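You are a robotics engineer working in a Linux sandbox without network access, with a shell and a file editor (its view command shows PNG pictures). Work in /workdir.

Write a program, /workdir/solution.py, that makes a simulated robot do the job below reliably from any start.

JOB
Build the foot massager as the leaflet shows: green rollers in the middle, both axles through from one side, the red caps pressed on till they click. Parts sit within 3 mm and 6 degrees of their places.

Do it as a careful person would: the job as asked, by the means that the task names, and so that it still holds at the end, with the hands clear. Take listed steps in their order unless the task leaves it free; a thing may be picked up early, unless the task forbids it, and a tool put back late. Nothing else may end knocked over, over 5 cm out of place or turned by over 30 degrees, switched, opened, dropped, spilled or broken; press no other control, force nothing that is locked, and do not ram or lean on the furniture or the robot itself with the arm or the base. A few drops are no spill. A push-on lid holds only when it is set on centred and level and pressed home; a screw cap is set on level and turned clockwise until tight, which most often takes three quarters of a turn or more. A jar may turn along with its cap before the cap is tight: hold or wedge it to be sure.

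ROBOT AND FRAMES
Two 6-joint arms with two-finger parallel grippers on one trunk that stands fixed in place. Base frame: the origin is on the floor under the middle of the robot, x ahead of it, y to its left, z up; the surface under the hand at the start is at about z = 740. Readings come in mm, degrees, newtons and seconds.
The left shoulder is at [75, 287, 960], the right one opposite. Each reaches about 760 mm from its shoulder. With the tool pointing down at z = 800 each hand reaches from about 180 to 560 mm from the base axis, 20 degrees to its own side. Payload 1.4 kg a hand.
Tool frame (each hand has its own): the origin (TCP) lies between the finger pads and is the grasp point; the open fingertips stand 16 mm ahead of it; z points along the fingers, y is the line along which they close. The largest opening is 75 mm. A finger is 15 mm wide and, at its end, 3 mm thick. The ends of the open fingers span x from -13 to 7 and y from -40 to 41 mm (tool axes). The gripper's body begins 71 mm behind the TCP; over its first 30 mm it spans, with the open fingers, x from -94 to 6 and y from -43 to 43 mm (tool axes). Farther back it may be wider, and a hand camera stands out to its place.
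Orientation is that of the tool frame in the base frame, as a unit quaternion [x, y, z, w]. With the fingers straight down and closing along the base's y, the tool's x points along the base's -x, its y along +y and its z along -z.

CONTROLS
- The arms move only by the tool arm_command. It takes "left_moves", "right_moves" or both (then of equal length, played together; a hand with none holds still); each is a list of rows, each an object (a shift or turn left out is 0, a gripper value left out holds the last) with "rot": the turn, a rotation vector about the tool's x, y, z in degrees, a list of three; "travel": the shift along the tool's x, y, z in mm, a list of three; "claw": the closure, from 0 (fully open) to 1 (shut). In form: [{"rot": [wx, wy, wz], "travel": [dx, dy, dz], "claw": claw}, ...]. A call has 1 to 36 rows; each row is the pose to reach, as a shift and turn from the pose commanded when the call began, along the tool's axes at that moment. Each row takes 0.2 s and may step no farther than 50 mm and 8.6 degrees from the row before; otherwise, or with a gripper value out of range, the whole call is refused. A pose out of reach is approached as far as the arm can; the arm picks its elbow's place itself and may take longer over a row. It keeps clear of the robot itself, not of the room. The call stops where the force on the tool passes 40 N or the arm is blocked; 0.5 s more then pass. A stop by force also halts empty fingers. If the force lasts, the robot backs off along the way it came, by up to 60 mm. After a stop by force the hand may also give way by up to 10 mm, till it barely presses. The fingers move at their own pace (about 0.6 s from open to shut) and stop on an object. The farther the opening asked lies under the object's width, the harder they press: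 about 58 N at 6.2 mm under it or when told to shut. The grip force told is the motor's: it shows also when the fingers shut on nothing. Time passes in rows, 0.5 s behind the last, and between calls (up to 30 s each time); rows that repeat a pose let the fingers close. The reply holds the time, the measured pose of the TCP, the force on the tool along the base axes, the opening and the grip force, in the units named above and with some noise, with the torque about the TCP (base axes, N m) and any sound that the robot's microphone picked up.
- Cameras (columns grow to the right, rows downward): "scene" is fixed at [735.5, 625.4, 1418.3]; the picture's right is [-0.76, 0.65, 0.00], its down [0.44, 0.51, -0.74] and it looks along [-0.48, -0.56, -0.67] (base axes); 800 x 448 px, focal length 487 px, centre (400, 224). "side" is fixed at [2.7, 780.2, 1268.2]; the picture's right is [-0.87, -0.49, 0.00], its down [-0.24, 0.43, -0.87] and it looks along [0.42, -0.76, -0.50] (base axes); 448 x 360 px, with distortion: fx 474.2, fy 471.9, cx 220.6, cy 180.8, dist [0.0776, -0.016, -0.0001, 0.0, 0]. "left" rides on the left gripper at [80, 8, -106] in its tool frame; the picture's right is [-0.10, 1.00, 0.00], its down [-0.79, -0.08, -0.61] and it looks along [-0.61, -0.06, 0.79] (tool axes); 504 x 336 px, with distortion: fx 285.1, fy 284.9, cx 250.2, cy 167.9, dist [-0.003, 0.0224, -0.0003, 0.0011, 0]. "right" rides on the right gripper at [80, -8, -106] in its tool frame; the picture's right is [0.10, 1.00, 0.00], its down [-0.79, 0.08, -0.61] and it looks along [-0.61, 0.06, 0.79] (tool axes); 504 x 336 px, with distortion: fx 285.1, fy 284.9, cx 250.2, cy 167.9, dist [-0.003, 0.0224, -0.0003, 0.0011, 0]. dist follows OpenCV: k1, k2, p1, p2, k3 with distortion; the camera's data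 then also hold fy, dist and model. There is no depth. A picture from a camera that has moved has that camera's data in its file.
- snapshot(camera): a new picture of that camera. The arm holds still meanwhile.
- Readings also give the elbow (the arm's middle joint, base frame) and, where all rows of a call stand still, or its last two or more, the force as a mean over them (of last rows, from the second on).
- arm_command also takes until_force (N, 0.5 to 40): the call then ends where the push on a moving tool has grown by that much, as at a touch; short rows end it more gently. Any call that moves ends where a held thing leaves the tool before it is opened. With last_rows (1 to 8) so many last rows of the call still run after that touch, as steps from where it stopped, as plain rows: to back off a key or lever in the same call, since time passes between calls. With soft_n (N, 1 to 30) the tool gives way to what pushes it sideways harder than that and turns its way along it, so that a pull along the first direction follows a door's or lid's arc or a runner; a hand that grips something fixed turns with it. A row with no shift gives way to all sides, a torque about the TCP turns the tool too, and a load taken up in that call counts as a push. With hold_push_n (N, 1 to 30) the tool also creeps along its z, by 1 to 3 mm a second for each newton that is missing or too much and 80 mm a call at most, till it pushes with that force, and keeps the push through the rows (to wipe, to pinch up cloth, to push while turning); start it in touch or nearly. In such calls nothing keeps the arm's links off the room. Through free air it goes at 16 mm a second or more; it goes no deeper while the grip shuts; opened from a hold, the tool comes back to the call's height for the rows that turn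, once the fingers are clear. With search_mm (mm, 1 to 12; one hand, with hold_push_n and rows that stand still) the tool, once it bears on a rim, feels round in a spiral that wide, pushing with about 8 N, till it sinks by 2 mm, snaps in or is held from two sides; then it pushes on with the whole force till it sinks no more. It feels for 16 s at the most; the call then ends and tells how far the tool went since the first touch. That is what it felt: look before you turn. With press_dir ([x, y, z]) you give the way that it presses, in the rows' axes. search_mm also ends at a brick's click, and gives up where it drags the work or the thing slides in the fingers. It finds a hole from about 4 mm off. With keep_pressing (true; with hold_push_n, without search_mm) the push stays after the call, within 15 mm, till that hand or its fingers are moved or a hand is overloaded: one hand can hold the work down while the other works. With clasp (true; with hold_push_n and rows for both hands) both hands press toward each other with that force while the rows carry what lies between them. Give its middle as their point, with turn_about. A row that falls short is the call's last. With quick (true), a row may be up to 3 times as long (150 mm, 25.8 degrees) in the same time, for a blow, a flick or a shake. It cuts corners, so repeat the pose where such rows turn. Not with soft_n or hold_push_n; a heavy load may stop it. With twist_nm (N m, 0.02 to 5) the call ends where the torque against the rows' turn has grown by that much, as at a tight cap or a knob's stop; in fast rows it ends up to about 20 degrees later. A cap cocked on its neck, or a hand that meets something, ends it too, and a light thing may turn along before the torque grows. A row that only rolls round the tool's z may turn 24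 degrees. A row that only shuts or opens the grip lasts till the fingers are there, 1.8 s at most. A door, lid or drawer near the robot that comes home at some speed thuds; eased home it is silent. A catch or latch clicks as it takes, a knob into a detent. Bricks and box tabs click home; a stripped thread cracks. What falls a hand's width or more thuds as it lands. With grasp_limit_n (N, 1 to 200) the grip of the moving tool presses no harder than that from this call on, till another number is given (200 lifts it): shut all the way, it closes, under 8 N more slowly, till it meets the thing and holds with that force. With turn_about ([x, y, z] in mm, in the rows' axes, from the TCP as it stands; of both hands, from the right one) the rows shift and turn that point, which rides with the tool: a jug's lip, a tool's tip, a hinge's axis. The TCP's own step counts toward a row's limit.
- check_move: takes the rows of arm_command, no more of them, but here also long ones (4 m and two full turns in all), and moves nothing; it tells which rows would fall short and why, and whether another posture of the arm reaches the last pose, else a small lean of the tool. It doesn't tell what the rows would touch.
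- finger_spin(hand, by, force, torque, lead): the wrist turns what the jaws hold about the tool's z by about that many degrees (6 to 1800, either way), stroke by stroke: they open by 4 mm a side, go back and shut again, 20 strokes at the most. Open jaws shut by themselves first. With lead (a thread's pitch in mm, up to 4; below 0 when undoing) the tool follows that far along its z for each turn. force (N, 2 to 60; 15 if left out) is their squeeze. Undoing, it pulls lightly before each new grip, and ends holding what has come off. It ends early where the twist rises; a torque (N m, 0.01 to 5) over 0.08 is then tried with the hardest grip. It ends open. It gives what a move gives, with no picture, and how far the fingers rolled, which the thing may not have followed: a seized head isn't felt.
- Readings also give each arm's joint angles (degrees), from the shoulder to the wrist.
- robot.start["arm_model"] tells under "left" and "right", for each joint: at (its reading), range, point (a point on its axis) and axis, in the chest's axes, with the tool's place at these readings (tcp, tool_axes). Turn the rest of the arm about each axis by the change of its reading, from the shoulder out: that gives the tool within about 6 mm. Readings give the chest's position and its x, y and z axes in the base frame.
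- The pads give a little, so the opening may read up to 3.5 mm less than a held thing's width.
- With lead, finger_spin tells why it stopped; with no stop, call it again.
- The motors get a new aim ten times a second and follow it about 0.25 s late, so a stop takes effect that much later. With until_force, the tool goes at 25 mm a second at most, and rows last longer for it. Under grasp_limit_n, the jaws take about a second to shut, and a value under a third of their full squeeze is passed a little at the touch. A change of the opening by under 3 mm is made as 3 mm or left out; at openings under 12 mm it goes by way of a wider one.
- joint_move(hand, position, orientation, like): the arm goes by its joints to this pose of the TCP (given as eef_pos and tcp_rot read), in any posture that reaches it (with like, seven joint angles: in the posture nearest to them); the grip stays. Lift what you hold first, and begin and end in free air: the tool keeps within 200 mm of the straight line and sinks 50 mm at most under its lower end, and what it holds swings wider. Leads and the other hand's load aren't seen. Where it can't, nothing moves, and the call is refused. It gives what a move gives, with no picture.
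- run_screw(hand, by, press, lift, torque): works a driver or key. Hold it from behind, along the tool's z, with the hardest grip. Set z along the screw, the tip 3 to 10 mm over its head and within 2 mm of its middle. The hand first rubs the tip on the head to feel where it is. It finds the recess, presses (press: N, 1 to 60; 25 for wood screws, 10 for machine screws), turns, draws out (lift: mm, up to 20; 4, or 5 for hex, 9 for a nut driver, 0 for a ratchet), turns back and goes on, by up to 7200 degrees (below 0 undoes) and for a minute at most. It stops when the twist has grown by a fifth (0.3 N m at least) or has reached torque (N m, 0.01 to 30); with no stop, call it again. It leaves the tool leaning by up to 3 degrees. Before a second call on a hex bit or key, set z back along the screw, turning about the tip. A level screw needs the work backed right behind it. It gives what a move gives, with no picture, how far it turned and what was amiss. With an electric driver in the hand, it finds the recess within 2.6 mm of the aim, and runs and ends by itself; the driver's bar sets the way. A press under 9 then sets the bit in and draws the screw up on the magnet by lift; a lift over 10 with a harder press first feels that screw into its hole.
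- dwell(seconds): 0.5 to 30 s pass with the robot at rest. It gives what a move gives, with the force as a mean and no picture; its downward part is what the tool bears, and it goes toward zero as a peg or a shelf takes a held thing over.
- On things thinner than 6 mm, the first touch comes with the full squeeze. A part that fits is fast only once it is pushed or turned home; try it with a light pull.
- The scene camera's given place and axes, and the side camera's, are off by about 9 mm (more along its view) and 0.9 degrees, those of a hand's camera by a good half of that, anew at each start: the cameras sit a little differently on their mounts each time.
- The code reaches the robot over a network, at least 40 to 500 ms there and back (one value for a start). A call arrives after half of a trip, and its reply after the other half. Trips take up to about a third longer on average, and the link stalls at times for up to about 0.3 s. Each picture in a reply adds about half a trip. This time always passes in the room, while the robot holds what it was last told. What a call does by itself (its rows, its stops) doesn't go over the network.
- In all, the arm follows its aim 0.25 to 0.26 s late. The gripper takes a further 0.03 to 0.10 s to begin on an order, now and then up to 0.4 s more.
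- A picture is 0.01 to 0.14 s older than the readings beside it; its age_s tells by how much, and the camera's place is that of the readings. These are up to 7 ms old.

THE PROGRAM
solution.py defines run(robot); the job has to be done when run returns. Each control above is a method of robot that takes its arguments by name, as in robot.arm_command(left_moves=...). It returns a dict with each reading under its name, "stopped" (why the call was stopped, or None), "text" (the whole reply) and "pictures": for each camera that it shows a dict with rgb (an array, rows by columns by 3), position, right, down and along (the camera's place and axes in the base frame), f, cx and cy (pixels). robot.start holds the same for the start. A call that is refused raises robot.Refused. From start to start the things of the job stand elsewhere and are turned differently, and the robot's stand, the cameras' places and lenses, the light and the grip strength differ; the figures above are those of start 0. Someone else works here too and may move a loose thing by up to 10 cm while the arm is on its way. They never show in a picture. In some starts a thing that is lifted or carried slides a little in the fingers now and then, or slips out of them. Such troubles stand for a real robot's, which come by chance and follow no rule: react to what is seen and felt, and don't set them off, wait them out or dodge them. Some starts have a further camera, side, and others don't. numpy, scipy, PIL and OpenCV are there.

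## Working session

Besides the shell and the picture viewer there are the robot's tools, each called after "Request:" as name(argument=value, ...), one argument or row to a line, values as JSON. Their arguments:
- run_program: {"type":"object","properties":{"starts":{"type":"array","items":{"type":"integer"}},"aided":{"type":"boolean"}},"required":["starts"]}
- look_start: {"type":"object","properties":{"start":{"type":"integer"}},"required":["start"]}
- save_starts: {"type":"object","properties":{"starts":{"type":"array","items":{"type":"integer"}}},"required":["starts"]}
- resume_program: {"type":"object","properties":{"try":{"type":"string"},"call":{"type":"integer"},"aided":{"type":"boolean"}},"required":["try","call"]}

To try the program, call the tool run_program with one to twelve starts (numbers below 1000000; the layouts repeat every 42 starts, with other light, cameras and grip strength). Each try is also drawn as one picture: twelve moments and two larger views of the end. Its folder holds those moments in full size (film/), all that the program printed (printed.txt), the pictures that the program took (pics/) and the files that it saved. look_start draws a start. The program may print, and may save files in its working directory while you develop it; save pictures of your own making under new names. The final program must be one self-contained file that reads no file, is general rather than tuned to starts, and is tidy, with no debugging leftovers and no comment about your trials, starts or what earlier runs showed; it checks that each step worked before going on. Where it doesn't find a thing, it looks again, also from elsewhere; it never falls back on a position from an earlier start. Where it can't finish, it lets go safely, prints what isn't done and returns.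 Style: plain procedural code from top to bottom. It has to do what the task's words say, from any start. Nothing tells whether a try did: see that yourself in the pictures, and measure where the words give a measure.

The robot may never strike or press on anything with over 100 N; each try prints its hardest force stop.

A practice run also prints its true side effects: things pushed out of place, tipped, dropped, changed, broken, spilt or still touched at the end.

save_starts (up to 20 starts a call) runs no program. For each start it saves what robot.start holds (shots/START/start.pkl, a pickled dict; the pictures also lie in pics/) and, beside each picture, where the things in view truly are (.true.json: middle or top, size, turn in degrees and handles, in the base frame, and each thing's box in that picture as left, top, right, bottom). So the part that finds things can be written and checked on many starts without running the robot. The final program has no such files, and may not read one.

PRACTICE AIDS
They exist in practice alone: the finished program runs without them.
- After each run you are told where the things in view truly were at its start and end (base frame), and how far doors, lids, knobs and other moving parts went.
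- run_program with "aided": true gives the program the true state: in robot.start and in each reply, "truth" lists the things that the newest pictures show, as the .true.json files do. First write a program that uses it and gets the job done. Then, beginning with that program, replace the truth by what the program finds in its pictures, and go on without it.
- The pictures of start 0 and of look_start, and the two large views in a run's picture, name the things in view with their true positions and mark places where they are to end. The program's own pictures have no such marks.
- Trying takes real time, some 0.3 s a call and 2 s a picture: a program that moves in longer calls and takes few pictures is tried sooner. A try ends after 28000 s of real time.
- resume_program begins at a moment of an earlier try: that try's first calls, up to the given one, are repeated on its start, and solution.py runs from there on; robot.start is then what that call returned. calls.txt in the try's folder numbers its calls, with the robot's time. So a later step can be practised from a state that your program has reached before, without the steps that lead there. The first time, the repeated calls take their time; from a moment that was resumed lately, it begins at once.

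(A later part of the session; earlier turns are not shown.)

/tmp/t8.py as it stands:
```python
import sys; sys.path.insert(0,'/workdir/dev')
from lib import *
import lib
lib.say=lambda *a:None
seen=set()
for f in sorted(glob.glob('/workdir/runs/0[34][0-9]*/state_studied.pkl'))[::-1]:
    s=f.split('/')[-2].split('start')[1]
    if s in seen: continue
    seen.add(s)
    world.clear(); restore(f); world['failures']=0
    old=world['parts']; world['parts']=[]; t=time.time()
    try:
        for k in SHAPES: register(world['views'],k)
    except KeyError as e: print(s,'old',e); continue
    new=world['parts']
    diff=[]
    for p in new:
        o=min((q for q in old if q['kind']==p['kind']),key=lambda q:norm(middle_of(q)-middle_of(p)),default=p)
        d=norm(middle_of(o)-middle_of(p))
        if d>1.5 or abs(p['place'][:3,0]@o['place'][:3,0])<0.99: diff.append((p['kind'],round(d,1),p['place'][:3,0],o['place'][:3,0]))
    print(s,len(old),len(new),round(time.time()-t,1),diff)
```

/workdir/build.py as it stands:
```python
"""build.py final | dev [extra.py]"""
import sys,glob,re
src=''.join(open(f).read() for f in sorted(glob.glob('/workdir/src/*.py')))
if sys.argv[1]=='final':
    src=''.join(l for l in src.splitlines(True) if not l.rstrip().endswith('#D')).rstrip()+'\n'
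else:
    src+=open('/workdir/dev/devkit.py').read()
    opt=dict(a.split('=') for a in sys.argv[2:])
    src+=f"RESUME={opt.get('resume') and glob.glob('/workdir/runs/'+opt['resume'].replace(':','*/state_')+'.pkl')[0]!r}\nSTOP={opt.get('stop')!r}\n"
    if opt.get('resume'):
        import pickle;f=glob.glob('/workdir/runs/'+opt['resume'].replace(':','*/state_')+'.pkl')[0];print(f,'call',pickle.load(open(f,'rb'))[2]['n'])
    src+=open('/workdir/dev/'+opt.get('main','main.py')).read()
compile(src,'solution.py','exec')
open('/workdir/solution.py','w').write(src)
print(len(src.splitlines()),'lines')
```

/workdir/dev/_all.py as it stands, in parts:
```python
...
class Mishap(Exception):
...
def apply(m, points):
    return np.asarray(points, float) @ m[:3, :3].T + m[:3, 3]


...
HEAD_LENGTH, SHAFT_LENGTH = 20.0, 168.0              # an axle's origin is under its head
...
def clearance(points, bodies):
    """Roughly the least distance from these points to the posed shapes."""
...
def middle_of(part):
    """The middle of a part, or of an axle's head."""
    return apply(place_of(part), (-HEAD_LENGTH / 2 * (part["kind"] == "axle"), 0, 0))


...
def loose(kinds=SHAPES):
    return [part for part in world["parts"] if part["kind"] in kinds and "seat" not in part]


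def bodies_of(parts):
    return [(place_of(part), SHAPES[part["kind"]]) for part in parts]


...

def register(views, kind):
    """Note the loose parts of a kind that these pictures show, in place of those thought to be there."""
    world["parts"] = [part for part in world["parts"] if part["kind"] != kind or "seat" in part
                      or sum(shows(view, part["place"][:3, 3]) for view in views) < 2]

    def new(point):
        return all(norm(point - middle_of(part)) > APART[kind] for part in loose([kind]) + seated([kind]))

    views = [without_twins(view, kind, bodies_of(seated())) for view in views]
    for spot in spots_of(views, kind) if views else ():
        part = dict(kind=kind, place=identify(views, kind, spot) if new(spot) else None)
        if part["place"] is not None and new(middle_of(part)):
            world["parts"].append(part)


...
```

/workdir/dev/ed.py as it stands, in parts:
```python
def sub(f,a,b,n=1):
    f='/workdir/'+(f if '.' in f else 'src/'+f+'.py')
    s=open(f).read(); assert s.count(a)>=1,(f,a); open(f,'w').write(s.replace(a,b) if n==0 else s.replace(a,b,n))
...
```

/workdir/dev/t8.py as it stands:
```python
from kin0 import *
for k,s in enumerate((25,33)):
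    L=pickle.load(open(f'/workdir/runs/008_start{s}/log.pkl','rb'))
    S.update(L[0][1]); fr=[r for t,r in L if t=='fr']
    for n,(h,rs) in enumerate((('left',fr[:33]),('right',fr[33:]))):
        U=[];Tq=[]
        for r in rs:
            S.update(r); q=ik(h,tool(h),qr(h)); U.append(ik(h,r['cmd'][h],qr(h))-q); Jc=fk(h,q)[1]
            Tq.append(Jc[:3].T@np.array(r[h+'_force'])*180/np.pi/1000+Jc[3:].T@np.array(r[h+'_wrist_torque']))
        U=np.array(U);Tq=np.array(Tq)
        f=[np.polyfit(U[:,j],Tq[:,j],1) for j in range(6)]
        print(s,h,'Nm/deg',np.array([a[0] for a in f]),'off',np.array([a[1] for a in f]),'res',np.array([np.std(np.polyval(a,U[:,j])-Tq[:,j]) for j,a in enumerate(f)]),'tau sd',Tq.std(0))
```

```bash
cd /workdir && cat src/c_vision.py src/d_calibration.py; cat dev/ed.py; cat dev/lib.py
```

```text
# ---------------------------------------------------------------- pictures

def prepare(hand, given):
    """Balance a picture on the blue of the table and sort its pixels by colour."""
    arm = arms[hand]
    rgb = np.asarray(given["rgb"], np.float32)
    smooth = cv2.GaussianBlur(rgb, (0, 0), 0.9) + 2
    red, blue = np.log(smooth[..., 0] / smooth[..., 1]), np.log(smooth[..., 2] / smooth[..., 1])
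    lit = smooth[..., 1] > 45
    if "cast" in arm:
        table = lit & (np.hypot(red - arm["cast"][0], blue - arm["cast"][1]) < 0.08)
    else:
        table = lit & (blue - red > np.percentile((blue - red)[lit], 96) - 0.1)
    if "cast" not in arm or table.mean() > 0.15:
        found = np.array([np.median(red[table]), np.median(blue[table]), np.median(smooth[..., 1][table])])
        arm["cast"] = 0.7 * arm.get("cast", found) + 0.3 * found
    red_cast, blue_cast = arm["cast"][0] + 0.19, arm["cast"][1] - 0.18
    red, blue = red - red_cast, blue - blue_cast
    label = np.full(red.shape, GREY, np.uint8)
    label[(blue - red > 0.2) & (blue > 0.05)] = TABLE
    label[(red - blue > 0.3) & (red > 0.05)] = WOOD
    label[(red > 0.12 - 0.52 * blue) & (red > 0.24) & (blue < -0.05)] = BROWN
    label[red > 0.58 - 0.25 * blue] = RED
    label[(red < -0.16) & (blue < -0.22)] = GREEN
    label[smooth.max(axis=2) < 18] = DARK
    q = inverse(hand, given_camera(given) @ inv(arm["mount"]), arm["q"])
    return aim(dict(hand=hand, label=label, q=arm["q"] if q is None else q + arm["play"],
                    fingers=fingers(arm["gap"]),
                    rgb=rgb * np.exp([-red_cast, 0, -blue_cast]).astype(np.float32),
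                    light=smooth[..., 1] / np.float32(arm["cast"][2]),
                    focus=np.array([given["f"], given.get("fy", given["f"])]),
                    centre=np.array([given["cx"], given["cy"]]), dist=np.array(given.get("dist", np.zeros(5)))))


def aim(view):
    """Work out from the present calibration where a picture was taken."""
    view["tool"] = tool(view["hand"], view["q"])
    view["camera"] = view["tool"] @ mount(view["hand"])
    view["eye"] = inv(view["camera"])
    return view


def mask_gripper(view):
    """Mark the hand's own fingers, whose glossy faces mirror the table."""
    own = area(view, view["tool"], view["fingers"]) | area(view, view["tool"], PALM)
    view["label"][(cv2.erode(own, np.ones((3, 3), np.uint8)) > 0) & (view["label"] == TABLE)] = GREY
    view["gripper"] = cv2.dilate(own, np.ones((9, 9), np.uint8)) > 0
    return view


def snap(hand):
    return mask_gripper(prepare(hand, world["robot"].snapshot(camera=hand)["pictures"][hand]))


def pixels(view, points):
    points = apply(view["eye"], points)
    depth = np.maximum(points[..., 2], 5.0)
    x, y = points[..., 0] / depth, points[..., 1] / depth
    k1, k2, p1, p2, k3 = view["dist"]
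    r = np.minimum(x * x + y * y, 1.5)
    scale = 1 + r * (k1 + r * (k2 + r * k3))
    return np.stack([x * scale + 2 * p1 * x * y + p2 * (r + 2 * x * x),
                     y * scale + p1 * (r + 2 * y * y) + 2 * p2 * x * y], -1) * view["focus"] + view["centre"]


def lookup(image, uv, outside=0):
    """Values of an image at the nearest pixels."""
    column, row = np.round(uv[..., 0]).astype(int), np.round(uv[..., 1]).astype(int)
    inside = (column >= 0) & (column < image.shape[1]) & (row >= 0) & (row < image.shape[0])
    return np.where(inside, image[row * inside, column * inside], outside)


def area(view, place, shape):
    """The pixels that a shape covers."""
    covered = np.zeros(view["label"].shape, np.uint8)
    for corners, _ in shape["solids"]:
        uv = np.round(np.clip(pixels(view, apply(place, corners)), -9999, 9999)).astype(np.int32)
        cv2.fillConvexPoly(covered, cv2.convexHull(uv), 1)
    return covered


def coloured(view, place, shape, blockers):
    """The share of a shape's pixels, apart from those of the blockers, that have its colour."""
    own = (area(view, place, shape) > 0) & ~view["gripper"]
    for blocker in blockers:
        own &= area(view, *blocker) == 0
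    return np.isin(view["label"][own], shape["inside"]).sum() / (own.sum() + 20)


def hidden(view, points, blockers):
    """Which points lie behind one of the posed shapes."""
    behind = np.zeros(len(points), bool)
    for place, shape in blockers:
        origin = apply(inv(place), view["camera"][:3, 3])
        rays = apply(inv(place), points) - origin
        for _, planes in shape["solids"]:
            rate = rays @ planes[:, :3].T + 1e-9
            crossing = (1.2 - planes[:, :3] @ origin - planes[:, 3]) / rate
            behind |= np.where(rate < 0, crossing, 0).max(1) < np.where(rate > 0, crossing, 1).min(1)
    return behind


# ---------------------------------------------------------------- fitting outlines

NUDGES = np.array([to_pose(0.01 * row) for row in np.vstack([np.zeros(6), np.eye(6)])])
VIEW_ERROR = np.diag(np.square([0.7, 0.7, 0.7, 0.15, 0.15, 0.15]))


def outline(view, place, shape, blockers=()):
    """The visible points of a shape's outline, in its own frame, with their normals in the picture."""
    hulls = []
    for corners, _ in shape["solids"]:
        uv = pixels(view, apply(place, corners))
        order = cv2.convexHull(uv.astype(np.float32), returnPoints=False)[:, 0]
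        edge = np.roll(uv[order], -1, 0) - uv[order]
        length = np.maximum(norm(edge, axis=1), 1e-6)
        hulls.append((corners[order], uv[order], length, edge[:, ::-1] * [1, -1] / length[:, None]))
    points, normals = [], []
    for i, (corners, _, length, normal) in enumerate(hulls):
        ends = np.cumsum(length)
        along = np.arange(0, ends[-1], max(3.0, ends[-1] / 400))
        k = np.searchsorted(ends, along)
        share = ((ends[k] - along) / length[k])[:, None]
        point = corners[k] * share + np.roll(corners, -1, 0)[k] * (1 - share)
        beyond = pixels(view, apply(place, point)) + 2 * normal[k]
        keep = np.ones(len(k), bool)
        for j, (_, uv, _, out) in enumerate(hulls):
            if j != i:
                keep &= (beyond @ out.T - (uv * out).sum(1)).max(1) > 1
        points.append(point[keep])
        normals.append(normal[k][keep])
    points, normals = np.concatenate(points), np.concatenate(normals)
    placed = apply(place, points)
    keep = ~hidden(view, placed, blockers) & (lookup(view["light"], pixels(view, placed)) > 0)
    return points[keep], normals[keep]


def find_edges(view, uv, normals, shape, reach):
    """Along each normal, the offset of the nearest change from an inside to an outside colour."""
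    steps = np.arange(-reach - 4, reach + 4.1, 0.5)
    lines = (uv[:, None] + steps[:, None] * normals[:, None]).astype(np.float32)
    label = lookup(view["label"], lines, 255)
    count = len(steps) - 16
    within, without = np.isin(label, shape["inside"]), np.isin(label, shape["outside"])
    votes = np.minimum(sum(within[:, i:i + count].astype(int) for i in range(1, 6)),
                       sum(without[:, i:i + count].astype(int) for i in range(11, 16)))
    sharp = sum(within[:, i:i + count].astype(int) + without[:, 16 - i:16 - i + count] for i in range(1, 8))
    score = np.where(votes >= 4, sharp - 4 * abs(steps[8:-8]) / reach, -9)
    best = score.argmax(1)
    rows = np.arange(len(uv))
    colour = cv2.remap(view["rgb"], lines[..., 0], lines[..., 1], cv2.INTER_LINEAR)
    window = colour[rows[:, None], best[:, None] + np.arange(2, 15)]
    window = window - 0.85 * window.mean(2, keepdims=True)
    first, last = window[:, :2].mean(1, keepdims=True), window[:, -2:].mean(1, keepdims=True)
    share = ((window - last) * (first - last)).sum(2) / (((first - last) ** 2).sum(2) + 1e-6)
    offset = steps[best + 3] - 0.25 + 0.5 * np.clip(share[:, 1:-1], -0.2, 1.2).sum(1)
    return np.where(score[rows, best] > -9, offset, np.nan)


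def clearance(points, bodies):
    """Roughly the least distance from these points to the posed shapes."""
    least = 50.0
    for place, shape in bodies:
        local = apply(inv(place), points)
        for corners, planes in shape["solids"]:
            near = local[((local > corners.min(0) - least) & (local < corners.max(0) + least)).all(1)]
            least = (near @ planes[:, :3].T + planes[:, 3]).max(1).min(initial=max(least, 0))
            if least <= 0:
                return 0.0
    return least


def gripper_of(view):
    return [(view["tool"], view["fingers"]), (view["tool"], PALM)]


def fit(view, place, shape, spread, reaches, blockers=None):
    """Move a shape until its outline lies on the picture's edges.

    spread says how far it may move along and about its own axes, reaches how many pixels away
    edges are sought in each round. Gives the pose, the number of outline points that lie on an
    edge, their share beside those that the colours contradict and the pose's information matrix.
    """
    blockers = gripper_of(view) if blockers is None else blockers
    prior, stiff = place, np.diag(1 / np.square(spread))
    for reach in reaches:
        points, normals = outline(view, place, shape, blockers)
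        uv = pixels(view, apply(place, points))
        offset = find_edges(view, uv, normals, shape, reach) if len(points) else np.array([])
        seen = ~np.isnan(offset)
        wrong = (np.isin(lookup(view["label"], uv - 3 * normals), shape["outside"])
                 | np.isin(lookup(view["label"], uv + 4 * normals), shape["inside"]))
        if seen.sum() < 6:
            return dict(place=prior, agree=0, share=0.0, information=np.zeros((6, 6)))
        points, normals = points[seen], normals[seen]
        target = (uv[seen] * normals).sum(1) + offset[seen]
        scale = max(shape["rough"], reach / 5)
        for _ in range(4):
            now = (pixels(view, apply_each(place @ NUDGES, points)) * normals).sum(2)
            slope, error = (now[1:] - now[0]) / 0.01, target - now[0]
            weight = 1 / (1 + (error / scale) ** 2) / (2.5 * scale) ** 2
            information = (slope * weight) @ slope.T
            pull = slope @ (error * weight) - stiff @ to_step(inv(prior) @ place)
            place = place @ to_pose(np.linalg.solve(information + stiff, pull))
    near = abs(error) < 2 * scale
    wrong[seen] = ~near
    return dict(place=place, agree=near.sum(), share=near.sum() / (near.sum() + wrong.sum()), information=information)


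def fuse(place, spread, fits):
    """Join fits that began at the same pose, allowing for an error in each camera's place."""
    stiff = np.diag(1 / np.square(spread))
    total, pull = stiff.copy(), np.zeros(6)
    for found in fits:
        soften = inv(np.eye(6) + found["information"] @ VIEW_ERROR)
        total += soften @ found["information"]
        pull += soften @ (found["information"] + stiff) @ to_step(inv(place) @ found["place"])
    return place @ to_pose(np.linalg.solve(total, pull))


def slide(view, place, shape, reach):
    """Shift a shape, at its height, to where it covers its own colour best. Also gives a score."""
    body = area(view, place, shape)
    if body.sum() < 20:
        return place, -np.inf
    rim = cv2.dilate(body, np.ones((11, 11), np.uint8)) - body
    x, y, width, height = cv2.boundingRect(body + rim)
    own = (np.isin(view["label"], shape["inside"]) & ~view["gripper"]).astype(np.float32)
    foreign = (np.isin(view["label"], shape["outside"]) & ~view["gripper"]).astype(np.float32)
    score = 0
    for image, stencil in ((0.5 * own - foreign, body), (0.5 * (foreign - own), rim)):
        image = np.pad(image, reach)[y:y + height + 2 * reach, x:x + width + 2 * reach]
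        score = score + cv2.matchTemplate(image, stencil[y:y + height, x:x + width].astype(np.float32), cv2.TM_CCORR)
    row, column = np.unravel_index(score.argmax(), score.shape)
    ray = apply(view["eye"], place[:3, 3])
    ray[:2] += (np.array([column, row]) - reach) / view["focus"] * ray[2]
    ray = view["camera"][:3, :3] @ ray
    origin = view["camera"][:3, 3]
    return pose(place[:3, :3], origin + ray * (place[2, 3] - origin[2]) / ray[2]), score.max() / body.sum()


# ---------------------------------------------------------------- calibration

ZERO_SPREAD = np.array([1.0, 1.0, 1.0, 3.0, 3.0, 3.0])
MOUNT_SPREAD = np.array([3.5, 3.5, 6.5, 0.35, 0.35, 0.35])
BASE_SPREAD = np.array([7.0, 7.0, 3.0, 0.4, 0.5, 0.01])


def sight_fingers(view):
    """Find from the fingers' outline how the camera sits on its hand."""
    arm = arms[view["hand"]]
    found = fit(view, view["tool"], view["fingers"], [5, 5, 5, 0.5, 0.5, 0.5], [30, 20, 12, 8, 5, 3, 3, 2],
                [(view["tool"] @ shift(z=11), PALM)])
    if found["agree"] >= 60:
        arm["mount_error"] = to_step(inv(arm["mount"]) @ inv(found["place"]) @ view["camera"])
        world["sightings"].append(dict(hand=view["hand"], q=view["q"], stand=None,
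                                       seen=view["eye"] @ found["place"], information=found["information"]))


def sight_frame(view, found):
    """Keep a fit of the frame for the calibration."""
    soften = inv(np.eye(6) + found["information"] @ VIEW_ERROR)
    world["sightings"].append(dict(hand=view["hand"], q=view["q"], stand=len(world["stands"]) - 1,
                                   seen=view["eye"] @ found["place"], information=soften @ found["information"]))


def on_table(x, y, yaw):
    return flat(x, y, TABLE_Z, yaw)


def calibrate():
    """Solve for each arm's joint zeros, camera mount and base, and for the places where the frame stood."""
    stands = world["stands"]
    keys = ("zero", "mount_error", "base_error")
    spread = np.r_[np.tile(np.r_[ZERO_SPREAD, MOUNT_SPREAD, BASE_SPREAD], 2), np.full(3 * len(stands), 1e3)]
    for _ in range(4):
        total = np.diag(spread ** -2.0)
        pull = -np.concatenate([arms[hand][key] for hand in HANDS for key in keys] + [np.zeros(3)] * len(stands))
        pull /= spread ** 2
        for sighting in world["sightings"]:
            hand, stand = sighting["hand"], sighting["stand"]
            arm, first = arms[hand], 18 * HANDS.index(hand)
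            now, axes, points = chain(hand, sighting["q"] + arm["zero"], arm["base"])
            camera = now @ mount(hand)
            seen = camera @ sighting["seen"]
            slope = np.zeros((6, len(spread)))
            slope[:3, first + 6:first + 9] = camera[:3, :3]
            slope[:, first + 9:first + 12] = jacobian(camera[:3, :3].T, camera[:3, 3], seen[:3, 3])
            if stand is not None:
                slope[:, first:first + 6] = jacobian(axes, points, seen[:3, 3])
                slope[:3, first + 12:first + 15] = np.eye(3)
                slope[:, first + 15:first + 18] = jacobian(np.eye(3), points[0], seen[:3, 3])
                slope[[0, 1, 5], 36 + 3 * stand + np.arange(3)] = -1
            slope = np.kron(np.eye(2), seen[:3, :3].T) @ slope
            error = to_step(inv(seen) @ (now if stand is None else on_table(*stands[stand])))
            sighting["misfit"] = error @ sighting["information"] @ error  #D
            weight = sighting["information"] / (1 + error @ sighting["information"] @ error / 40)
            total += slope.T @ weight @ slope
            pull += slope.T @ weight @ error
        step = np.linalg.solve(total, pull)
        for arm, parts in zip(map(arms.get, HANDS), step[:36].reshape(2, 3, 6)):
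            for key, part in zip(keys, parts):
                arm[key] += part
            arm["base"] = shift(*arm["points"][0]) @ to_pose(arm["base_error"]) @ shift(*-arm["points"][0])
        for stand, part in zip(stands, step[36:].reshape(-1, 3)):
            stand += part
    for view in world["views"]:
        aim(view)
    world["frame"] = on_table(*stands[-1])


def sub(f,a,b,n=1):
    f='/workdir/'+(f if '.' in f else 'src/'+f+'.py')
    s=open(f).read(); assert s.count(a)>=1,(f,a); open(f,'w').write(s.replace(a,b) if n==0 else s.replace(a,b,n))
def redef(f,name,new):
    """replace a top-level def"""
    import re
    f='/workdir/'+(f if '.' in f else 'src/'+f+'.py');s=open(f).read();a=s.index('def '+name+'(')
    m=re.search(r'\n\n\n(?=\S)',s[a:]);b=a+m.start() if m else len(s.rstrip())
    open(f,'w').write(s[:a]+new.strip('\n')+s[b:] if new.strip() else s[:a]+s[b+3:])
"""offline access to the solution's pieces"""
import glob,pickle,os,json,time
_src=''.join(open(f).read() for f in sorted(glob.glob('/workdir/src/*.py')))+open('/workdir/dev/devkit.py').read()
open('/workdir/dev/_all.py','w').write(_src)
exec(compile(_src,'/workdir/dev/_all.py','exec'))
DEV['offline']=True
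np.set_printoptions(precision=2,suppress=True,linewidth=200)
from mont import mont
def begin_offline(st):
    arms.clear();world.clear();world.update(sightings=[],stands=[],views=[])
    for h in HANDS: set_up_arm(h,st)
    note(st)
    return {h:sight_fingers(prepare(h,st['pictures'][h])) for h in HANDS}
def crop(view,im,pt,r,k):
    u,v=(pixels(view,np.array(pt))*k).astype(int);im=np.pad(im,((r*k*2,)*2,(r*k*2,)*2,(0,0)));u=np.clip(u,-r*k,504*k)+2*r*k;v=np.clip(v,-r*k,336*k)+2*r*k
    return np.ascontiguousarray(im[v-r*k:v+r*k,u-r*k:u+r*k])
def load_pic(f,gap=75):
    p=json.load(open(f[:-4]+'.json'));p['rgb']=np.array(Image.open(f).convert('RGB'));h='left' if 'left' in f.split('/')[-1] else 'right'
    arms[h]['gap']=gap;C=given_camera(p)@inv(arms[h]['mount']);arms[h]['q']=joints_for(h,arms[h]['base']@C)+arms[h]['zero']
    return mask_gripper(prepare(h,p))

def pics_upto(d,n):
    """the snapshot files of a run up to call n"""
    pics=sorted((p for p in glob.glob(d+'/pics/*.png') if not os.path.basename(p).startswith('000')),key=lambda p:int(os.path.basename(p).split('_')[0]))
    k=sum('snapshot' in l and int(l.split()[0])<=n for l in open(d+'/calls.txt'))
    return pics[:k]
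```

```bash
cd /workdir && cp -r src /tmp/src_bak7 && python3 - <<'E'
import sys; sys.path.insert(0,'dev')
from ed import *
sub('g_parts','''def register(views, kind):''','''def doubled(part):
    """Whether a part is an axle that is known already, mistaken end for end."""
    shaft = apply(part["place"], [(SHAFT_LENGTH / 2, 0, 0)])
    return part["kind"] == "axle" and clearance(shaft, bodies_of(loose(["axle"]))) < 6


def register(views, kind):''')
sub('g_parts','''is not None and new(middle_of(part)):''','''is not None and new(middle_of(part)) and not doubled(part):''')
E
timeout 560 python3 /tmp/t8.py 2>&1 | tail -50
```

```text
9 10 10 3.6 []
8 10 10 3.0 []
34 10 10 3.3 []
32 10 10 3.3 []
22 10 10 3.6 []
13 10 10 3.4 []
11 10 10 3.4 []
10 10 10 3.6 [('brown', np.float64(3.3), array([-0.02,  1.  ,  0.  ]), array([-0.23,  0.97,  0.  ]))]
94 10 10 3.5 []
5 10 10 3.4 []
35 10 10 3.4 []
23 10 10 3.8 []
17 11 10 3.1 [('brown', np.float64(2.6), array([-0.2 ,  0.98,  0.  ]), array([0.02, 1.  , 0.  ]))]
92 10 10 2.7 []
90 10 10 3.0 [('green', np.float64(2.5), array([0.03, 1.  , 0.  ]), array([-0.04,  1.  ,  0.  ]))]
136 10 10 3.0 []
60 10 10 3.6 []
56 10 10 3.7 []
49 10 10 3.5 []
45 10 10 3.9 []
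44 10 10 3.4 []
43 10 10 3.0 []
42 11 10 3.1 []
41 10 10 3.4 [('brown', np.float64(1.6), array([-0.12,  0.99,  0.  ]), array([-0.02,  1.  ,  0.  ]))]
40 11 10 3.5 []
39 10 10 4.3 []
38 10 10 3.4 []
26 10 10 3.6 []
36 11 10 3.8 [('brown', np.float64(2.2), array([0.02, 1.  , 0.  ]), array([0.03, 1.  , 0.  ]))]
31 8 10 4.0 []
29 10 10 3.1 []
19 10 10 3.2 []
16 10 10 4.2 []
37 10 10 3.5 []
24 10 10 3.7 []
12 10 10 4.0 []
6 10 10 3.8 []
4 10 10 3.2 []
15 10 10 3.2 [('brown', np.float64(2.5), array([-0.02,  1.  ,  0.  ]), array([-0.1,  1. ,  0. ]))]
28 10 10 3.5 [('brown', np.float64(3.2), array([-0.11,  0.99,  0.  ]), array([-0.,  1.,  0.]))]
21 10 10 3.7 []
```

```bash
cd /workdir && python3 build.py final && cp solution.py final_v2.py && grep -n "#D\|say(\|show(\|dump(\|truth\|DEV\|open(" solution.py; awk 'length>120{print FILENAME": "FNR}' solution.py; python3 -m pyflakes solution.py 2>&1 | head; python3 - <<'E'
import ast,builtins
src=open('/workdir/solution.py').read()
t=ast.parse(src)
defs={n.name for n in t.body if isinstance(n,(ast.FunctionDef,ast.ClassDef))}
for n in t.body:
    if isinstance(n,ast.Assign):
        for tg in n.targets:
            for m in ast.walk(tg):
                if isinstance(m,ast.Name): defs.add(m.id)
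loads=[m.id for m in ast.walk(t) if isinstance(m,ast.Name) and isinstance(m.ctx,ast.Load)]
print('unused',[d for d in defs if d not in loads])
stores={m.id for m in ast.walk(t) if isinstance(m,ast.Name) and isinstance(m.ctx,ast.Store)}|{m.arg for m in ast.walk(t) if isinstance(m,ast.arg)}|{m.name for m in ast.walk(t) if isinstance(m,(ast.FunctionDef,ast.ClassDef))}
imports={a.asname or a.name for m in ast.walk(t) if isinstance(m,(ast.Import,ast.ImportFrom)) for a in m.names}
print('undefined',{l for l in loads if l not in stores|imports|set(dir(builtins))})
print('unused imports',[i for i in imports if i not in loads])
E
```

```text
2252 lines
765:def in_the_open(points):
773:    return points[:, 2].min() >= height and in_the_open(points)
843:        if in_the_open(apply(place, swept(hand))) and route(hand, place):
python3.13: No module named pyflakes
unused ['run']
undefined {'mishap'}
unused imports []
```

Request:
run_program(
  starts=[168,169,170,171,172,173,174,175,176,177,178,179],
)

```text
start 168: the program ran to its end; ended at 1305 s after 667 calls; force stops 0; side effects: none; picture: runs/049_start168/film.png
truly, at the start (base frame, mm): massager frame middle [426.0, 309.0, 767.0], turned 79.0 degrees; ribbed roller middle [426.0, -170.0, 772.0], turned 65.0 degrees; studded roller middle [426.0, -310.0, 772.0], turned -96.0 degrees; ribbed roller middle [351.0, -240.0, 772.0], turned -145.0 degrees; ribbed roller middle [351.0, -310.0, 772.0], turned -158.0 degrees; studded roller middle [351.0, -170.0, 772.0], turned -12.0 degrees; ribbed roller middle [426.0, -240.0, 772.0], turned -96.0 degrees; steel axle middle [254.0, 271.0, 760.0], turned 0.0 degrees; steel axle middle [308.0, 271.0, 760.0], turned 0.0 degrees; axle cap middle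 [291.0, -211.0, 761.0], turned 90.0 degrees; axle cap middle [291.0, -271.0, 761.0], turned 90.0 degrees; leaflet middle [659.0, 95.0, 873.0], turned -93.0 degrees
truly, at the end (base frame, mm): massager frame middle [333.0, -9.0, 767.0], turned 74.0 degrees; ribbed roller middle [376.0, 22.0, 774.0], turned -16.0 degrees; studded roller middle [301.0, 1.0, 774.0], turned -16.0 degrees; ribbed roller middle [352.0, -59.0, 774.0], turned -16.0 degrees; ribbed roller middle [289.0, -40.0, 774.0], turned -16.0 degrees; studded roller middle [364.0, -18.0, 774.0], turned -16.0 degrees; ribbed roller middle [312.0, 40.0, 774.0], turned -16.0 degrees; steel axle middle [302.0, 3.0, 775.0], turned -16.0 degrees; steel axle middle [365.0, -16.0, 775.0], turned -16.0 degrees; axle cap middle [340.0, -102.0, 775.0], turned 163.0 degrees; axle cap middle [276.0, -83.0, 775.0], turned 164.0 degrees; leaflet middle [659.0, 95.0, 873.0], turned -93.0 degrees
The massager is built.

start 169: the program ran to its end; ended at 1286 s after 723 calls; force stops 0; side effects: none; picture: runs/049_start169/film.png
truly, at the start (base frame, mm): massager frame middle [559.0, 242.0, 767.0], turned 47.0 degrees; ribbed roller middle [476.0, -220.0, 772.0], turned 65.0 degrees; studded roller middle [476.0, -360.0, 772.0], turned -96.0 degrees; ribbed roller middle [401.0, -290.0, 772.0], turned -145.0 degrees; ribbed roller middle [401.0, -360.0, 772.0], turned -158.0 degrees; studded roller middle [401.0, -220.0, 772.0], turned -12.0 degrees; ribbed roller middle [476.0, -290.0, 772.0], turned -96.0 degrees; steel axle middle [304.0, 221.0, 760.0], turned 0.0 degrees; steel axle middle [358.0, 221.0, 760.0], turned 0.0 degrees; axle cap middle [341.0, -261.0, 761.0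], turned 90.0 degrees; axle cap middle [341.0, -321.0, 761.0], turned 90.0 degrees
truly, at the end (base frame, mm): massager frame middle [331.0, -57.0, 767.0], turned 90.0 degrees; ribbed roller middle [363.0, -15.0, 774.0], turned 0.0 degrees; studded roller middle [298.0, -59.0, 774.0], turned 0.0 degrees; ribbed roller middle [363.0, -100.0, 774.0], turned 0.0 degrees; ribbed roller middle [297.0, -100.0, 774.0], turned 0.0 degrees; studded roller middle [364.0, -58.0, 774.0], turned 0.0 degrees; ribbed roller middle [298.0, -16.0, 774.0], turned 0.0 degrees; steel axle middle [298.0, -55.0, 775.0], turned 0.0 degrees; steel axle middle [363.0, -55.0, 775.0], turned 0.0 degrees; axle cap middle [363.0, -144.0, 775.0], turned 180.0 degrees; axle cap middle [297.0, -145.0, 775.0], turned 180.0 degrees; leaflet middle [657.0, -132.0, 873.0], turned -94.0 degrees
The massager is built.

start 170: the program ran to its end; ended at 1333 s after 824 calls; force stops 0; side effects: none; picture: runs/049_start170/film.png
truly, at the start (base frame, mm): massager frame middle [285.0, -29.0, 767.0], turned 35.0 degrees; ribbed roller middle [426.0, -170.0, 772.0], turned 65.0 degrees; studded roller middle [426.0, -310.0, 772.0], turned -96.0 degrees; ribbed roller middle [351.0, -240.0, 772.0], turned -145.0 degrees; ribbed roller middle [351.0, -310.0, 772.0], turned -158.0 degrees; studded roller middle [351.0, -170.0, 772.0], turned -12.0 degrees; ribbed roller middle [426.0, -240.0, 772.0], turned -95.0 degrees; steel axle middle [253.0, 271.0, 760.0], turned 0.0 degrees; steel axle middle [307.0, 271.0, 760.0], turned 0.0 degrees; axle cap middle [291.0, -211.0, 761.0], turned 90.0 degrees; axle cap middle [291.0, -271.0, 761.0], turned 90.0 degrees; leaflet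 middle [598.0, 3.0, 873.0], turned -95.0 degrees
truly, at the end (base frame, mm): massager frame middle [282.0, 36.0, 767.0], turned 84.0 degrees; ribbed roller middle [244.0, -3.0, 775.0], turned -6.0 degrees; studded roller middle [249.0, 39.0, 775.0], turned -6.0 degrees; ribbed roller middle [319.0, 74.0, 774.0], turned -6.0 degrees; ribbed roller middle [253.0, 80.0, 775.0], turned -6.0 degrees; studded roller middle [315.0, 32.0, 774.0], turned -6.0 degrees; ribbed roller middle [310.0, -10.0, 774.0], turned -6.0 degrees; steel axle middle [249.0, 41.0, 775.0], turned -6.0 degrees; steel axle middle [315.0, 34.0, 775.0], turned -6.0 degrees; axle cap middle [305.0, -55.0, 775.0], turned 174.0 degrees; axle cap middle [239.0, -48.0, 775.0], turned -6.0 degrees
Mishap: the brown part has slipped out
Mishap: the axle has caught on its way
The massager is built.

start 171: the program ran to its end; ended at 1476 s after 870 calls; force stops 0; side effects: none; picture: runs/049_start171/film.png
truly, at the start (base frame, mm): massager frame middle [488.0, 35.0, 767.0], turned 18.0 degrees; ribbed roller middle [526.0, -120.0, 772.0], turned 65.0 degrees; studded roller middle [526.0, -260.0, 772.0], turned -96.0 degrees; ribbed roller middle [451.0, -190.0, 772.0], turned -145.0 degrees; ribbed roller middle [451.0, -260.0, 772.0], turned -158.0 degrees; studded roller middle [451.0, -120.0, 772.0], turned -12.0 degrees; ribbed roller middle [526.0, -190.0, 772.0], turned -96.0 degrees; steel axle middle [354.0, 321.0, 760.0], turned 0.0 degrees; steel axle middle [408.0, 321.0, 760.0], turned 0.0 degrees; axle cap middle [391.0, -120.0, 760.0], turned -52.0 degrees; axle cap middle [391.0, -221.0, 761.0], turned 90.0 degrees
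truly, at the end (base frame, mm): massager frame middle [297.0, 64.0, 767.0], turned 95.0 degrees; ribbed roller middle [326.0, 109.0, 774.0], turned 2.0 degrees; studded roller middle [264.0, 61.0, 774.0], turned -5.0 degrees; ribbed roller middle [333.0, 26.0, 775.0], turned 2.0 degrees; ribbed roller middle [267.0, 20.0, 775.0], turned 3.0 degrees; studded roller middle [330.0, 69.0, 775.0], turned 1.0 degrees; ribbed roller middle [260.0, 104.0, 774.0], turned 3.0 degrees; steel axle middle [330.0, 69.0, 776.0], turned 3.0 degrees; steel axle middle [264.0, 63.0, 775.0], turned 4.0 degrees; axle cap middle [337.0, -20.0, 777.0], turned 2.0 degrees; axle cap middle [271.0, -26.0, 776.0], turned 4.0 degrees
Mishap: the brown part isn't where it was
Mishap: the rollers don't stay evenly spaced
The massager is built.

start 172: the program ran to its end; ended at 1380 s after 786 calls; force stops 0; side effects: none; picture: runs/049_start172/film.png
truly, at the start (base frame, mm): massager frame middle [476.0, -39.0, 767.0], turned 142.0 degrees; ribbed roller middle [526.0, -220.0, 772.0], turned 65.0 degrees; studded roller middle [526.0, -360.0, 772.0], turned -96.0 degrees; ribbed roller middle [451.0, -290.0, 772.0], turned -145.0 degrees; ribbed roller middle [451.0, -360.0, 772.0], turned -158.0 degrees; studded roller middle [451.0, -220.0, 772.0], turned -12.0 degrees; ribbed roller middle [526.0, -290.0, 772.0], turned -96.0 degrees; steel axle middle [354.0, 221.0, 760.0], turned 0.0 degrees; steel axle middle [408.0, 221.0, 760.0], turned 0.0 degrees; axle cap middle [391.0, -261.0, 761.0], turned 90.0 degrees; axle cap middle [391.0, -321.0, 761.0], turned 90.0 degrees
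truly, at the end (base frame, mm): massager frame middle [348.0, -51.0, 767.0], turned 90.0 degrees; ribbed roller middle [381.0, -11.0, 774.0], turned 0.0 degrees; studded roller middle [315.0, -52.0, 774.0], turned 0.0 degrees; ribbed roller middle [381.0, -94.0, 774.0], turned 0.0 degrees; ribbed roller middle [315.0, -94.0, 774.0], turned 0.0 degrees; studded roller middle [382.0, -52.0, 774.0], turned 0.0 degrees; ribbed roller middle [315.0, -10.0, 774.0], turned 0.0 degrees; steel axle middle [315.0, -49.0, 775.0], turned 0.0 degrees; steel axle middle [381.0, -49.0, 775.0], turned 0.0 degrees; axle cap middle [381.0, -138.0, 775.0], turned 180.0 degrees; axle cap middle [315.0, -138.0, 775.0], turned 180.0 degrees
Mishap: the axle has caught on its way
The massager is built.

start 173: the program ran to its end; ended at 1256 s after 676 calls; force stops 0; side effects: none; picture: runs/049_start173/film.png
truly, at the start (base frame, mm): massager frame middle [421.0, 209.0, 767.0], turned -85.0 degrees; ribbed roller middle [476.0, -20.0, 772.0], turned 65.0 degrees; studded roller middle [476.0, -160.0, 772.0], turned -96.0 degrees; ribbed roller middle [401.0, -90.0, 772.0], turned -145.0 degrees; ribbed roller middle [401.0, -160.0, 772.0], turned -158.0 degrees; studded roller middle [401.0, -20.0, 772.0], turned -12.0 degrees; ribbed roller middle [476.0, -90.0, 772.0], turned -96.0 degrees; steel axle middle [304.0, 421.0, 760.0], turned 0.0 degrees; steel axle middle [358.0, 421.0, 760.0], turned 0.0 degrees; axle cap middle [341.0, -61.0, 761.0], turned 90.0 degrees; axle cap middle [341.0, -121.0, 761.0], turned 90.0 degrees; leaflet middle [668.0, 219.0, 873.0], turned -96.0 degrees
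truly, at the end (base frame, mm): massager frame middle [355.0, 127.0, 767.0], turned -111.0 degrees; ribbed roller middle [400.0, 153.0, 774.0], turned -21.0 degrees; studded roller middle [324.0, 138.0, 774.0], turned -21.0 degrees; ribbed roller middle [371.0, 76.0, 774.0], turned -21.0 degrees; ribbed roller middle [310.0, 100.0, 774.0], turned 159.0 degrees; studded roller middle [386.0, 116.0, 774.0], turned -21.0 degrees; ribbed roller middle [339.0, 177.0, 774.0], turned -21.0 degrees; steel axle middle [326.0, 141.0, 775.0], turned -21.0 degrees; steel axle middle [387.0, 117.0, 775.0], turned -21.0 degrees; axle cap middle [355.0, 34.0, 775.0], turned 159.0 degrees; axle cap middle [294.0, 58.0, 775.0], turned 159.0 degrees; leaflet middle [668.0, 219.0, 873.0], turned -96.0 degrees
The massager is built.

start 174: the program ran to its end; ended at 1013 s after 675 calls; force stops 0; side effects: none; picture: runs/049_start174/film.png
truly, at the start (base frame, mm): massager frame middle [483.0, 37.0, 767.0], turned -29.0 degrees; ribbed roller middle [476.0, -120.0, 772.0], turned 65.0 degrees; studded roller middle [476.0, -260.0, 772.0], turned -96.0 degrees; ribbed roller middle [401.0, -190.0, 772.0], turned -145.0 degrees; ribbed roller middle [401.0, -260.0, 772.0], turned -158.0 degrees; studded roller middle [401.0, -120.0, 772.0], turned -12.0 degrees; ribbed roller middle [476.0, -190.0, 772.0], turned -96.0 degrees; steel axle middle [304.0, 321.0, 760.0], turned 0.0 degrees; steel axle middle [358.0, 321.0, 760.0], turned 0.0 degrees; axle cap middle [341.0, -161.0, 761.0], turned 90.0 degrees; axle cap middle [341.0, -221.0, 761.0], turned 90.0 degrees
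truly, at the end (base frame, mm): massager frame middle [316.0, 34.0, 767.0], turned -91.0 degrees; ribbed roller middle [349.0, 74.0, 774.0], turned -1.0 degrees; studded roller middle [283.0, 34.0, 774.0], turned -1.0 degrees; ribbed roller middle [348.0, -8.0, 774.0], turned -1.0 degrees; ribbed roller middle [282.0, -8.0, 774.0], turned 179.0 degrees; studded roller middle [349.0, 33.0, 774.0], turned -1.0 degrees; ribbed roller middle [283.0, 76.0, 774.0], turned -1.0 degrees; steel axle middle [283.0, 37.0, 775.0], turned -1.0 degrees; steel axle middle [349.0, 37.0, 775.0], turned -1.0 degrees; axle cap middle [348.0, -53.0, 775.0], turned 0.0 degrees; axle cap middle [282.0, -53.0, 775.0], turned 179.0 degrees
The massager is built.

start 175: the program ran to its end; ended at 1030 s after 699 calls; force stops 0; side effects: none; picture: runs/049_start175/film.png
truly, at the start (base frame, mm): massager frame middle [487.0, 57.0, 767.0], turned -81.0 degrees; ribbed roller middle [526.0, -120.0, 772.0], turned 65.0 degrees; studded roller middle [526.0, -260.0, 772.0], turned -96.0 degrees; ribbed roller middle [451.0, -190.0, 772.0], turned -145.0 degrees; ribbed roller middle [451.0, -260.0, 772.0], turned -158.0 degrees; studded roller middle [451.0, -120.0, 772.0], turned -12.0 degrees; ribbed roller middle [526.0, -190.0, 772.0], turned -96.0 degrees; steel axle middle [354.0, 321.0, 760.0], turned 0.0 degrees; steel axle middle [408.0, 321.0, 760.0], turned 0.0 degrees; axle cap middle [391.0, -161.0, 761.0], turned 90.0 degrees; axle cap middle [396.0, -265.0, 759.0], turned -91.0 degrees
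truly, at the end (base frame, mm): massager frame middle [355.0, 35.0, 767.0], turned -89.0 degrees; ribbed roller middle [388.0, 77.0, 774.0], turned 1.0 degrees; studded roller middle [322.0, 34.0, 774.0], turned 1.0 degrees; ribbed roller middle [388.0, -7.0, 774.0], turned 1.0 degrees; ribbed roller middle [322.0, -7.0, 774.0], turned 1.0 degrees; studded roller middle [388.0, 35.0, 774.0], turned 0.0 degrees; ribbed roller middle [322.0, 76.0, 774.0], turned 1.0 degrees; steel axle middle [322.0, 37.0, 775.0], turned 1.0 degrees; steel axle middle [388.0, 38.0, 775.0], turned 0.0 degrees; axle cap middle [389.0, -51.0, 775.0], turned -180.0 degrees; axle cap middle [323.0, -52.0, 775.0], turned 175.0 degrees
Mishap: the brown part isn't where it was
The massager is built.

start 176: the program ran to its end; ended at 1026 s after 680 calls; force stops 0; side effects: none; picture: runs/049_start176/film.png
truly, at the start (base frame, mm): massager frame middle [468.0, 174.0, 767.0], turned 7.0 degrees; ribbed roller middle [476.0, -220.0, 772.0], turned 65.0 degrees; studded roller middle [476.0, -360.0, 772.0], turned -96.0 degrees; ribbed roller middle [401.0, -290.0, 772.0], turned -145.0 degrees; ribbed roller middle [401.0, -360.0, 772.0], turned -158.0 degrees; studded roller middle [401.0, -220.0, 772.0], turned -12.0 degrees; ribbed roller middle [476.0, -290.0, 772.0], turned -96.0 degrees; steel axle middle [304.0, 221.0, 760.0], turned 0.0 degrees; steel axle middle [358.0, 221.0, 760.0], turned 0.0 degrees; axle cap middle [333.0, -219.0, 759.0], turned -176.0 degrees; axle cap middle [341.0, -321.0, 761.0], turned 90.0 degrees
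truly, at the end (base frame, mm): massager frame middle [334.0, -52.0, 767.0], turned 86.0 degrees; ribbed roller middle [370.0, -14.0, 774.0], turned -4.0 degrees; studded roller middle [301.0, -50.0, 774.0], turned -4.0 degrees; ribbed roller middle [363.0, -97.0, 774.0], turned -4.0 degrees; ribbed roller middle [297.0, -92.0, 774.0], turned -4.0 degrees; studded roller middle [367.0, -54.0, 774.0], turned -4.0 degrees; ribbed roller middle [304.0, -8.0, 774.0], turned -4.0 degrees; steel axle middle [301.0, -47.0, 775.0], turned -4.0 degrees; steel axle middle [367.0, -52.0, 775.0], turned -4.0 degrees; axle cap middle [360.0, -141.0, 775.0], turned 175.0 degrees; axle cap middle [294.0, -137.0, 775.0], turned 175.0 degrees
The massager is built.

start 177: the program ran to its end; ended at 1308 s after 750 calls; force stops 0; side effects: none; picture: runs/049_start177/film.png
truly, at the start (base frame, mm): massager frame middle [391.0, 137.0, 767.0], turned 77.0 degrees; ribbed roller middle [476.0, -70.0, 772.0], turned 65.0 degrees; studded roller middle [476.0, -210.0, 772.0], turned -96.0 degrees; ribbed roller middle [401.0, -140.0, 772.0], turned -145.0 degrees; ribbed roller middle [401.0, -210.0, 772.0], turned -158.0 degrees; studded roller middle [401.0, -70.0, 772.0], turned -12.0 degrees; ribbed roller middle [476.0, -140.0, 772.0], turned -96.0 degrees; steel axle middle [304.0, 371.0, 760.0], turned 0.0 degrees; steel axle middle [358.0, 371.0, 760.0], turned 0.0 degrees; axle cap middle [341.0, -111.0, 761.0], turned 90.0 degrees; axle cap middle [351.0, -213.0, 759.0], turned -89.0 degrees
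truly, at the end (base frame, mm): massager frame middle [318.0, 82.0, 767.0], turned 91.0 degrees; ribbed roller middle [350.0, 124.0, 774.0], turned 1.0 degrees; studded roller middle [285.0, 81.0, 774.0], turned 1.0 degrees; ribbed roller middle [352.0, 41.0, 774.0], turned 1.0 degrees; ribbed roller middle [286.0, 39.0, 774.0], turned 1.0 degrees; studded roller middle [351.0, 83.0, 774.0], turned 1.0 degrees; ribbed roller middle [284.0, 122.0, 774.0], turned 1.0 degrees; steel axle middle [285.0, 83.0, 775.0], turned 1.0 degrees; steel axle middle [351.0, 85.0, 775.0], turned 1.0 degrees; axle cap middle [353.0, -4.0, 775.0], turned 3.0 degrees; axle cap middle [287.0, -6.0, 775.0], turned -179.0 degrees; leaflet middle [651.0, 202.0, 873.0], turned -88.0 degrees
The massager is built.

start 178: the program ran to its end; ended at 1077 s after 675 calls; force stops 0; side effects: none; picture: runs/049_start178/film.png
truly, at the start (base frame, mm): massager frame middle [487.0, -1.0, 767.0], turned -104.0 degrees; ribbed roller middle [576.0, -220.0, 772.0], turned 65.0 degrees; studded roller middle [576.0, -360.0, 772.0], turned -96.0 degrees; ribbed roller middle [501.0, -290.0, 772.0], turned -145.0 degrees; ribbed roller middle [501.0, -360.0, 772.0], turned -158.0 degrees; studded roller middle [501.0, -220.0, 772.0], turned -12.0 degrees; ribbed roller middle [576.0, -290.0, 772.0], turned -96.0 degrees; steel axle middle [404.0, 221.0, 760.0], turned 0.0 degrees; steel axle middle [458.0, 221.0, 760.0], turned 0.0 degrees; axle cap middle [441.0, -261.0, 761.0], turned 90.0 degrees; axle cap middle [441.0, -321.0, 761.0], turned 90.0 degrees
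truly, at the end (base frame, mm): massager frame middle [393.0, -56.0, 767.0], turned -92.0 degrees; ribbed roller middle [428.0, -16.0, 774.0], turned -2.0 degrees; studded roller middle [360.0, -56.0, 774.0], turned 178.0 degrees; ribbed roller middle [425.0, -100.0, 774.0], turned -2.0 degrees; ribbed roller middle [359.0, -97.0, 774.0], turned 178.0 degrees; studded roller middle [426.0, -57.0, 774.0], turned -2.0 degrees; ribbed roller middle [362.0, -14.0, 774.0], turned 178.0 degrees; steel axle middle [426.0, -55.0, 775.0], turned -2.0 degrees; steel axle middle [361.0, -52.0, 775.0], turned -2.0 degrees; axle cap middle [423.0, -144.0, 775.0], turned -2.0 degrees; axle cap middle [357.0, -142.0, 775.0], turned -2.0 degrees
The massager is built.

start 179: the program ran to its end; ended at 1279 s after 745 calls; force stops 0; side effects: none; picture: runs/049_start179/film.png
truly, at the start (base frame, mm): massager frame middle [490.0, -38.0, 767.0], turned 168.0 degrees; ribbed roller middle [576.0, -220.0, 772.0], turned 65.0 degrees; studded roller middle [576.0, -360.0, 772.0], turned -96.0 degrees; ribbed roller middle [501.0, -290.0, 772.0], turned -145.0 degrees; ribbed roller middle [501.0, -360.0, 772.0], turned -158.0 degrees; studded roller middle [501.0, -220.0, 772.0], turned -12.0 degrees; ribbed roller middle [576.0, -290.0, 772.0], turned -96.0 degrees; steel axle middle [404.0, 221.0, 760.0], turned 0.0 degrees; steel axle middle [458.0, 221.0, 760.0], turned 0.0 degrees; axle cap middle [441.0, -261.0, 761.0], turned 90.0 degrees; axle cap middle [441.0, -321.0, 761.0], turned 90.0 degrees
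truly, at the end (base frame, mm): massager frame middle [393.0, -50.0, 767.0], turned -90.0 degrees; ribbed roller middle [426.0, -9.0, 774.0], turned 0.0 degrees; studded roller middle [360.0, -51.0, 774.0], turned 0.0 degrees; ribbed roller middle [426.0, -93.0, 774.0], turned 0.0 degrees; ribbed roller middle [360.0, -93.0, 774.0], turned 0.0 degrees; studded roller middle [426.0, -50.0, 774.0], turned 0.0 degrees; ribbed roller middle [360.0, -10.0, 774.0], turned -180.0 degrees; steel axle middle [360.0, -48.0, 775.0], turned 0.0 degrees; steel axle middle [426.0, -48.0, 775.0], turned 0.0 degrees; axle cap middle [426.0, -137.0, 775.0], turned -180.0 degrees; axle cap middle [360.0, -137.0, 775.0], turned -180.0 degrees
Mishap: the brown part isn't where it was
The massager is built.
```

```bash
cd /workdir; ls runs/049_start171 runs/049_start171/film; cat runs/049_start171/printed.txt; cat tab.py | head -40; tail -5 runs/049_start171/calls.txt | cut -c1-300
```

```text
runs/049_start171:
calls.txt
film
film.png
pics
printed.txt
solution.py

runs/049_start171/film:
00_0s.png
01_38s.png
02_97s.png
03_160s.png
04_226s.png
05_355s.png
06_492s.png
07_750s.png
08_877s.png
09_1029s.png
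10_1270s.png
11_1476s.png
Mishap: the brown part isn't where it was
Mishap: the rollers don't stay evenly spaced
The massager is built.
import json,glob,pickle
for s in range(45):
    T={}
    for f in glob.glob(f'shots/{s}/pics/*.true.json'):
        for t in json.load(open(f))['things']:
            T[(t['name'],tuple(t['centre']))]=t
    d=pickle.load(open(f'shots/{s}/start.pkl','rb'))
    g=lambda n:sorted([tuple(int(x) for x in t['centre'][:2]) for (k,c),t in T.items() if k==n])
    fr=[t for (k,c),t in T.items() if k=='massager frame']
    lf=[t for (k,c),t in T.items() if k=='leaflet']
    print(s,'F',[(t['centre'],t['yaw']) for t in fr],'ax',g('steel axle'),'cap',g('axle cap'),'G',g('studded roller'),'L',[(t['centre'][:2],t['yaw']) for t in lf],'side' in d['pictures'], set(t['name'] for t in T.values())-{'massager frame','leaflet','steel axle','axle cap','studded roller','ribbed roller'} or '')
866 1468.0 s arm_command
867 1469.3 s arm_command
868 1470.7 s arm_command
869 1472.1 s arm_command
870 1475.8 s arm_command
```

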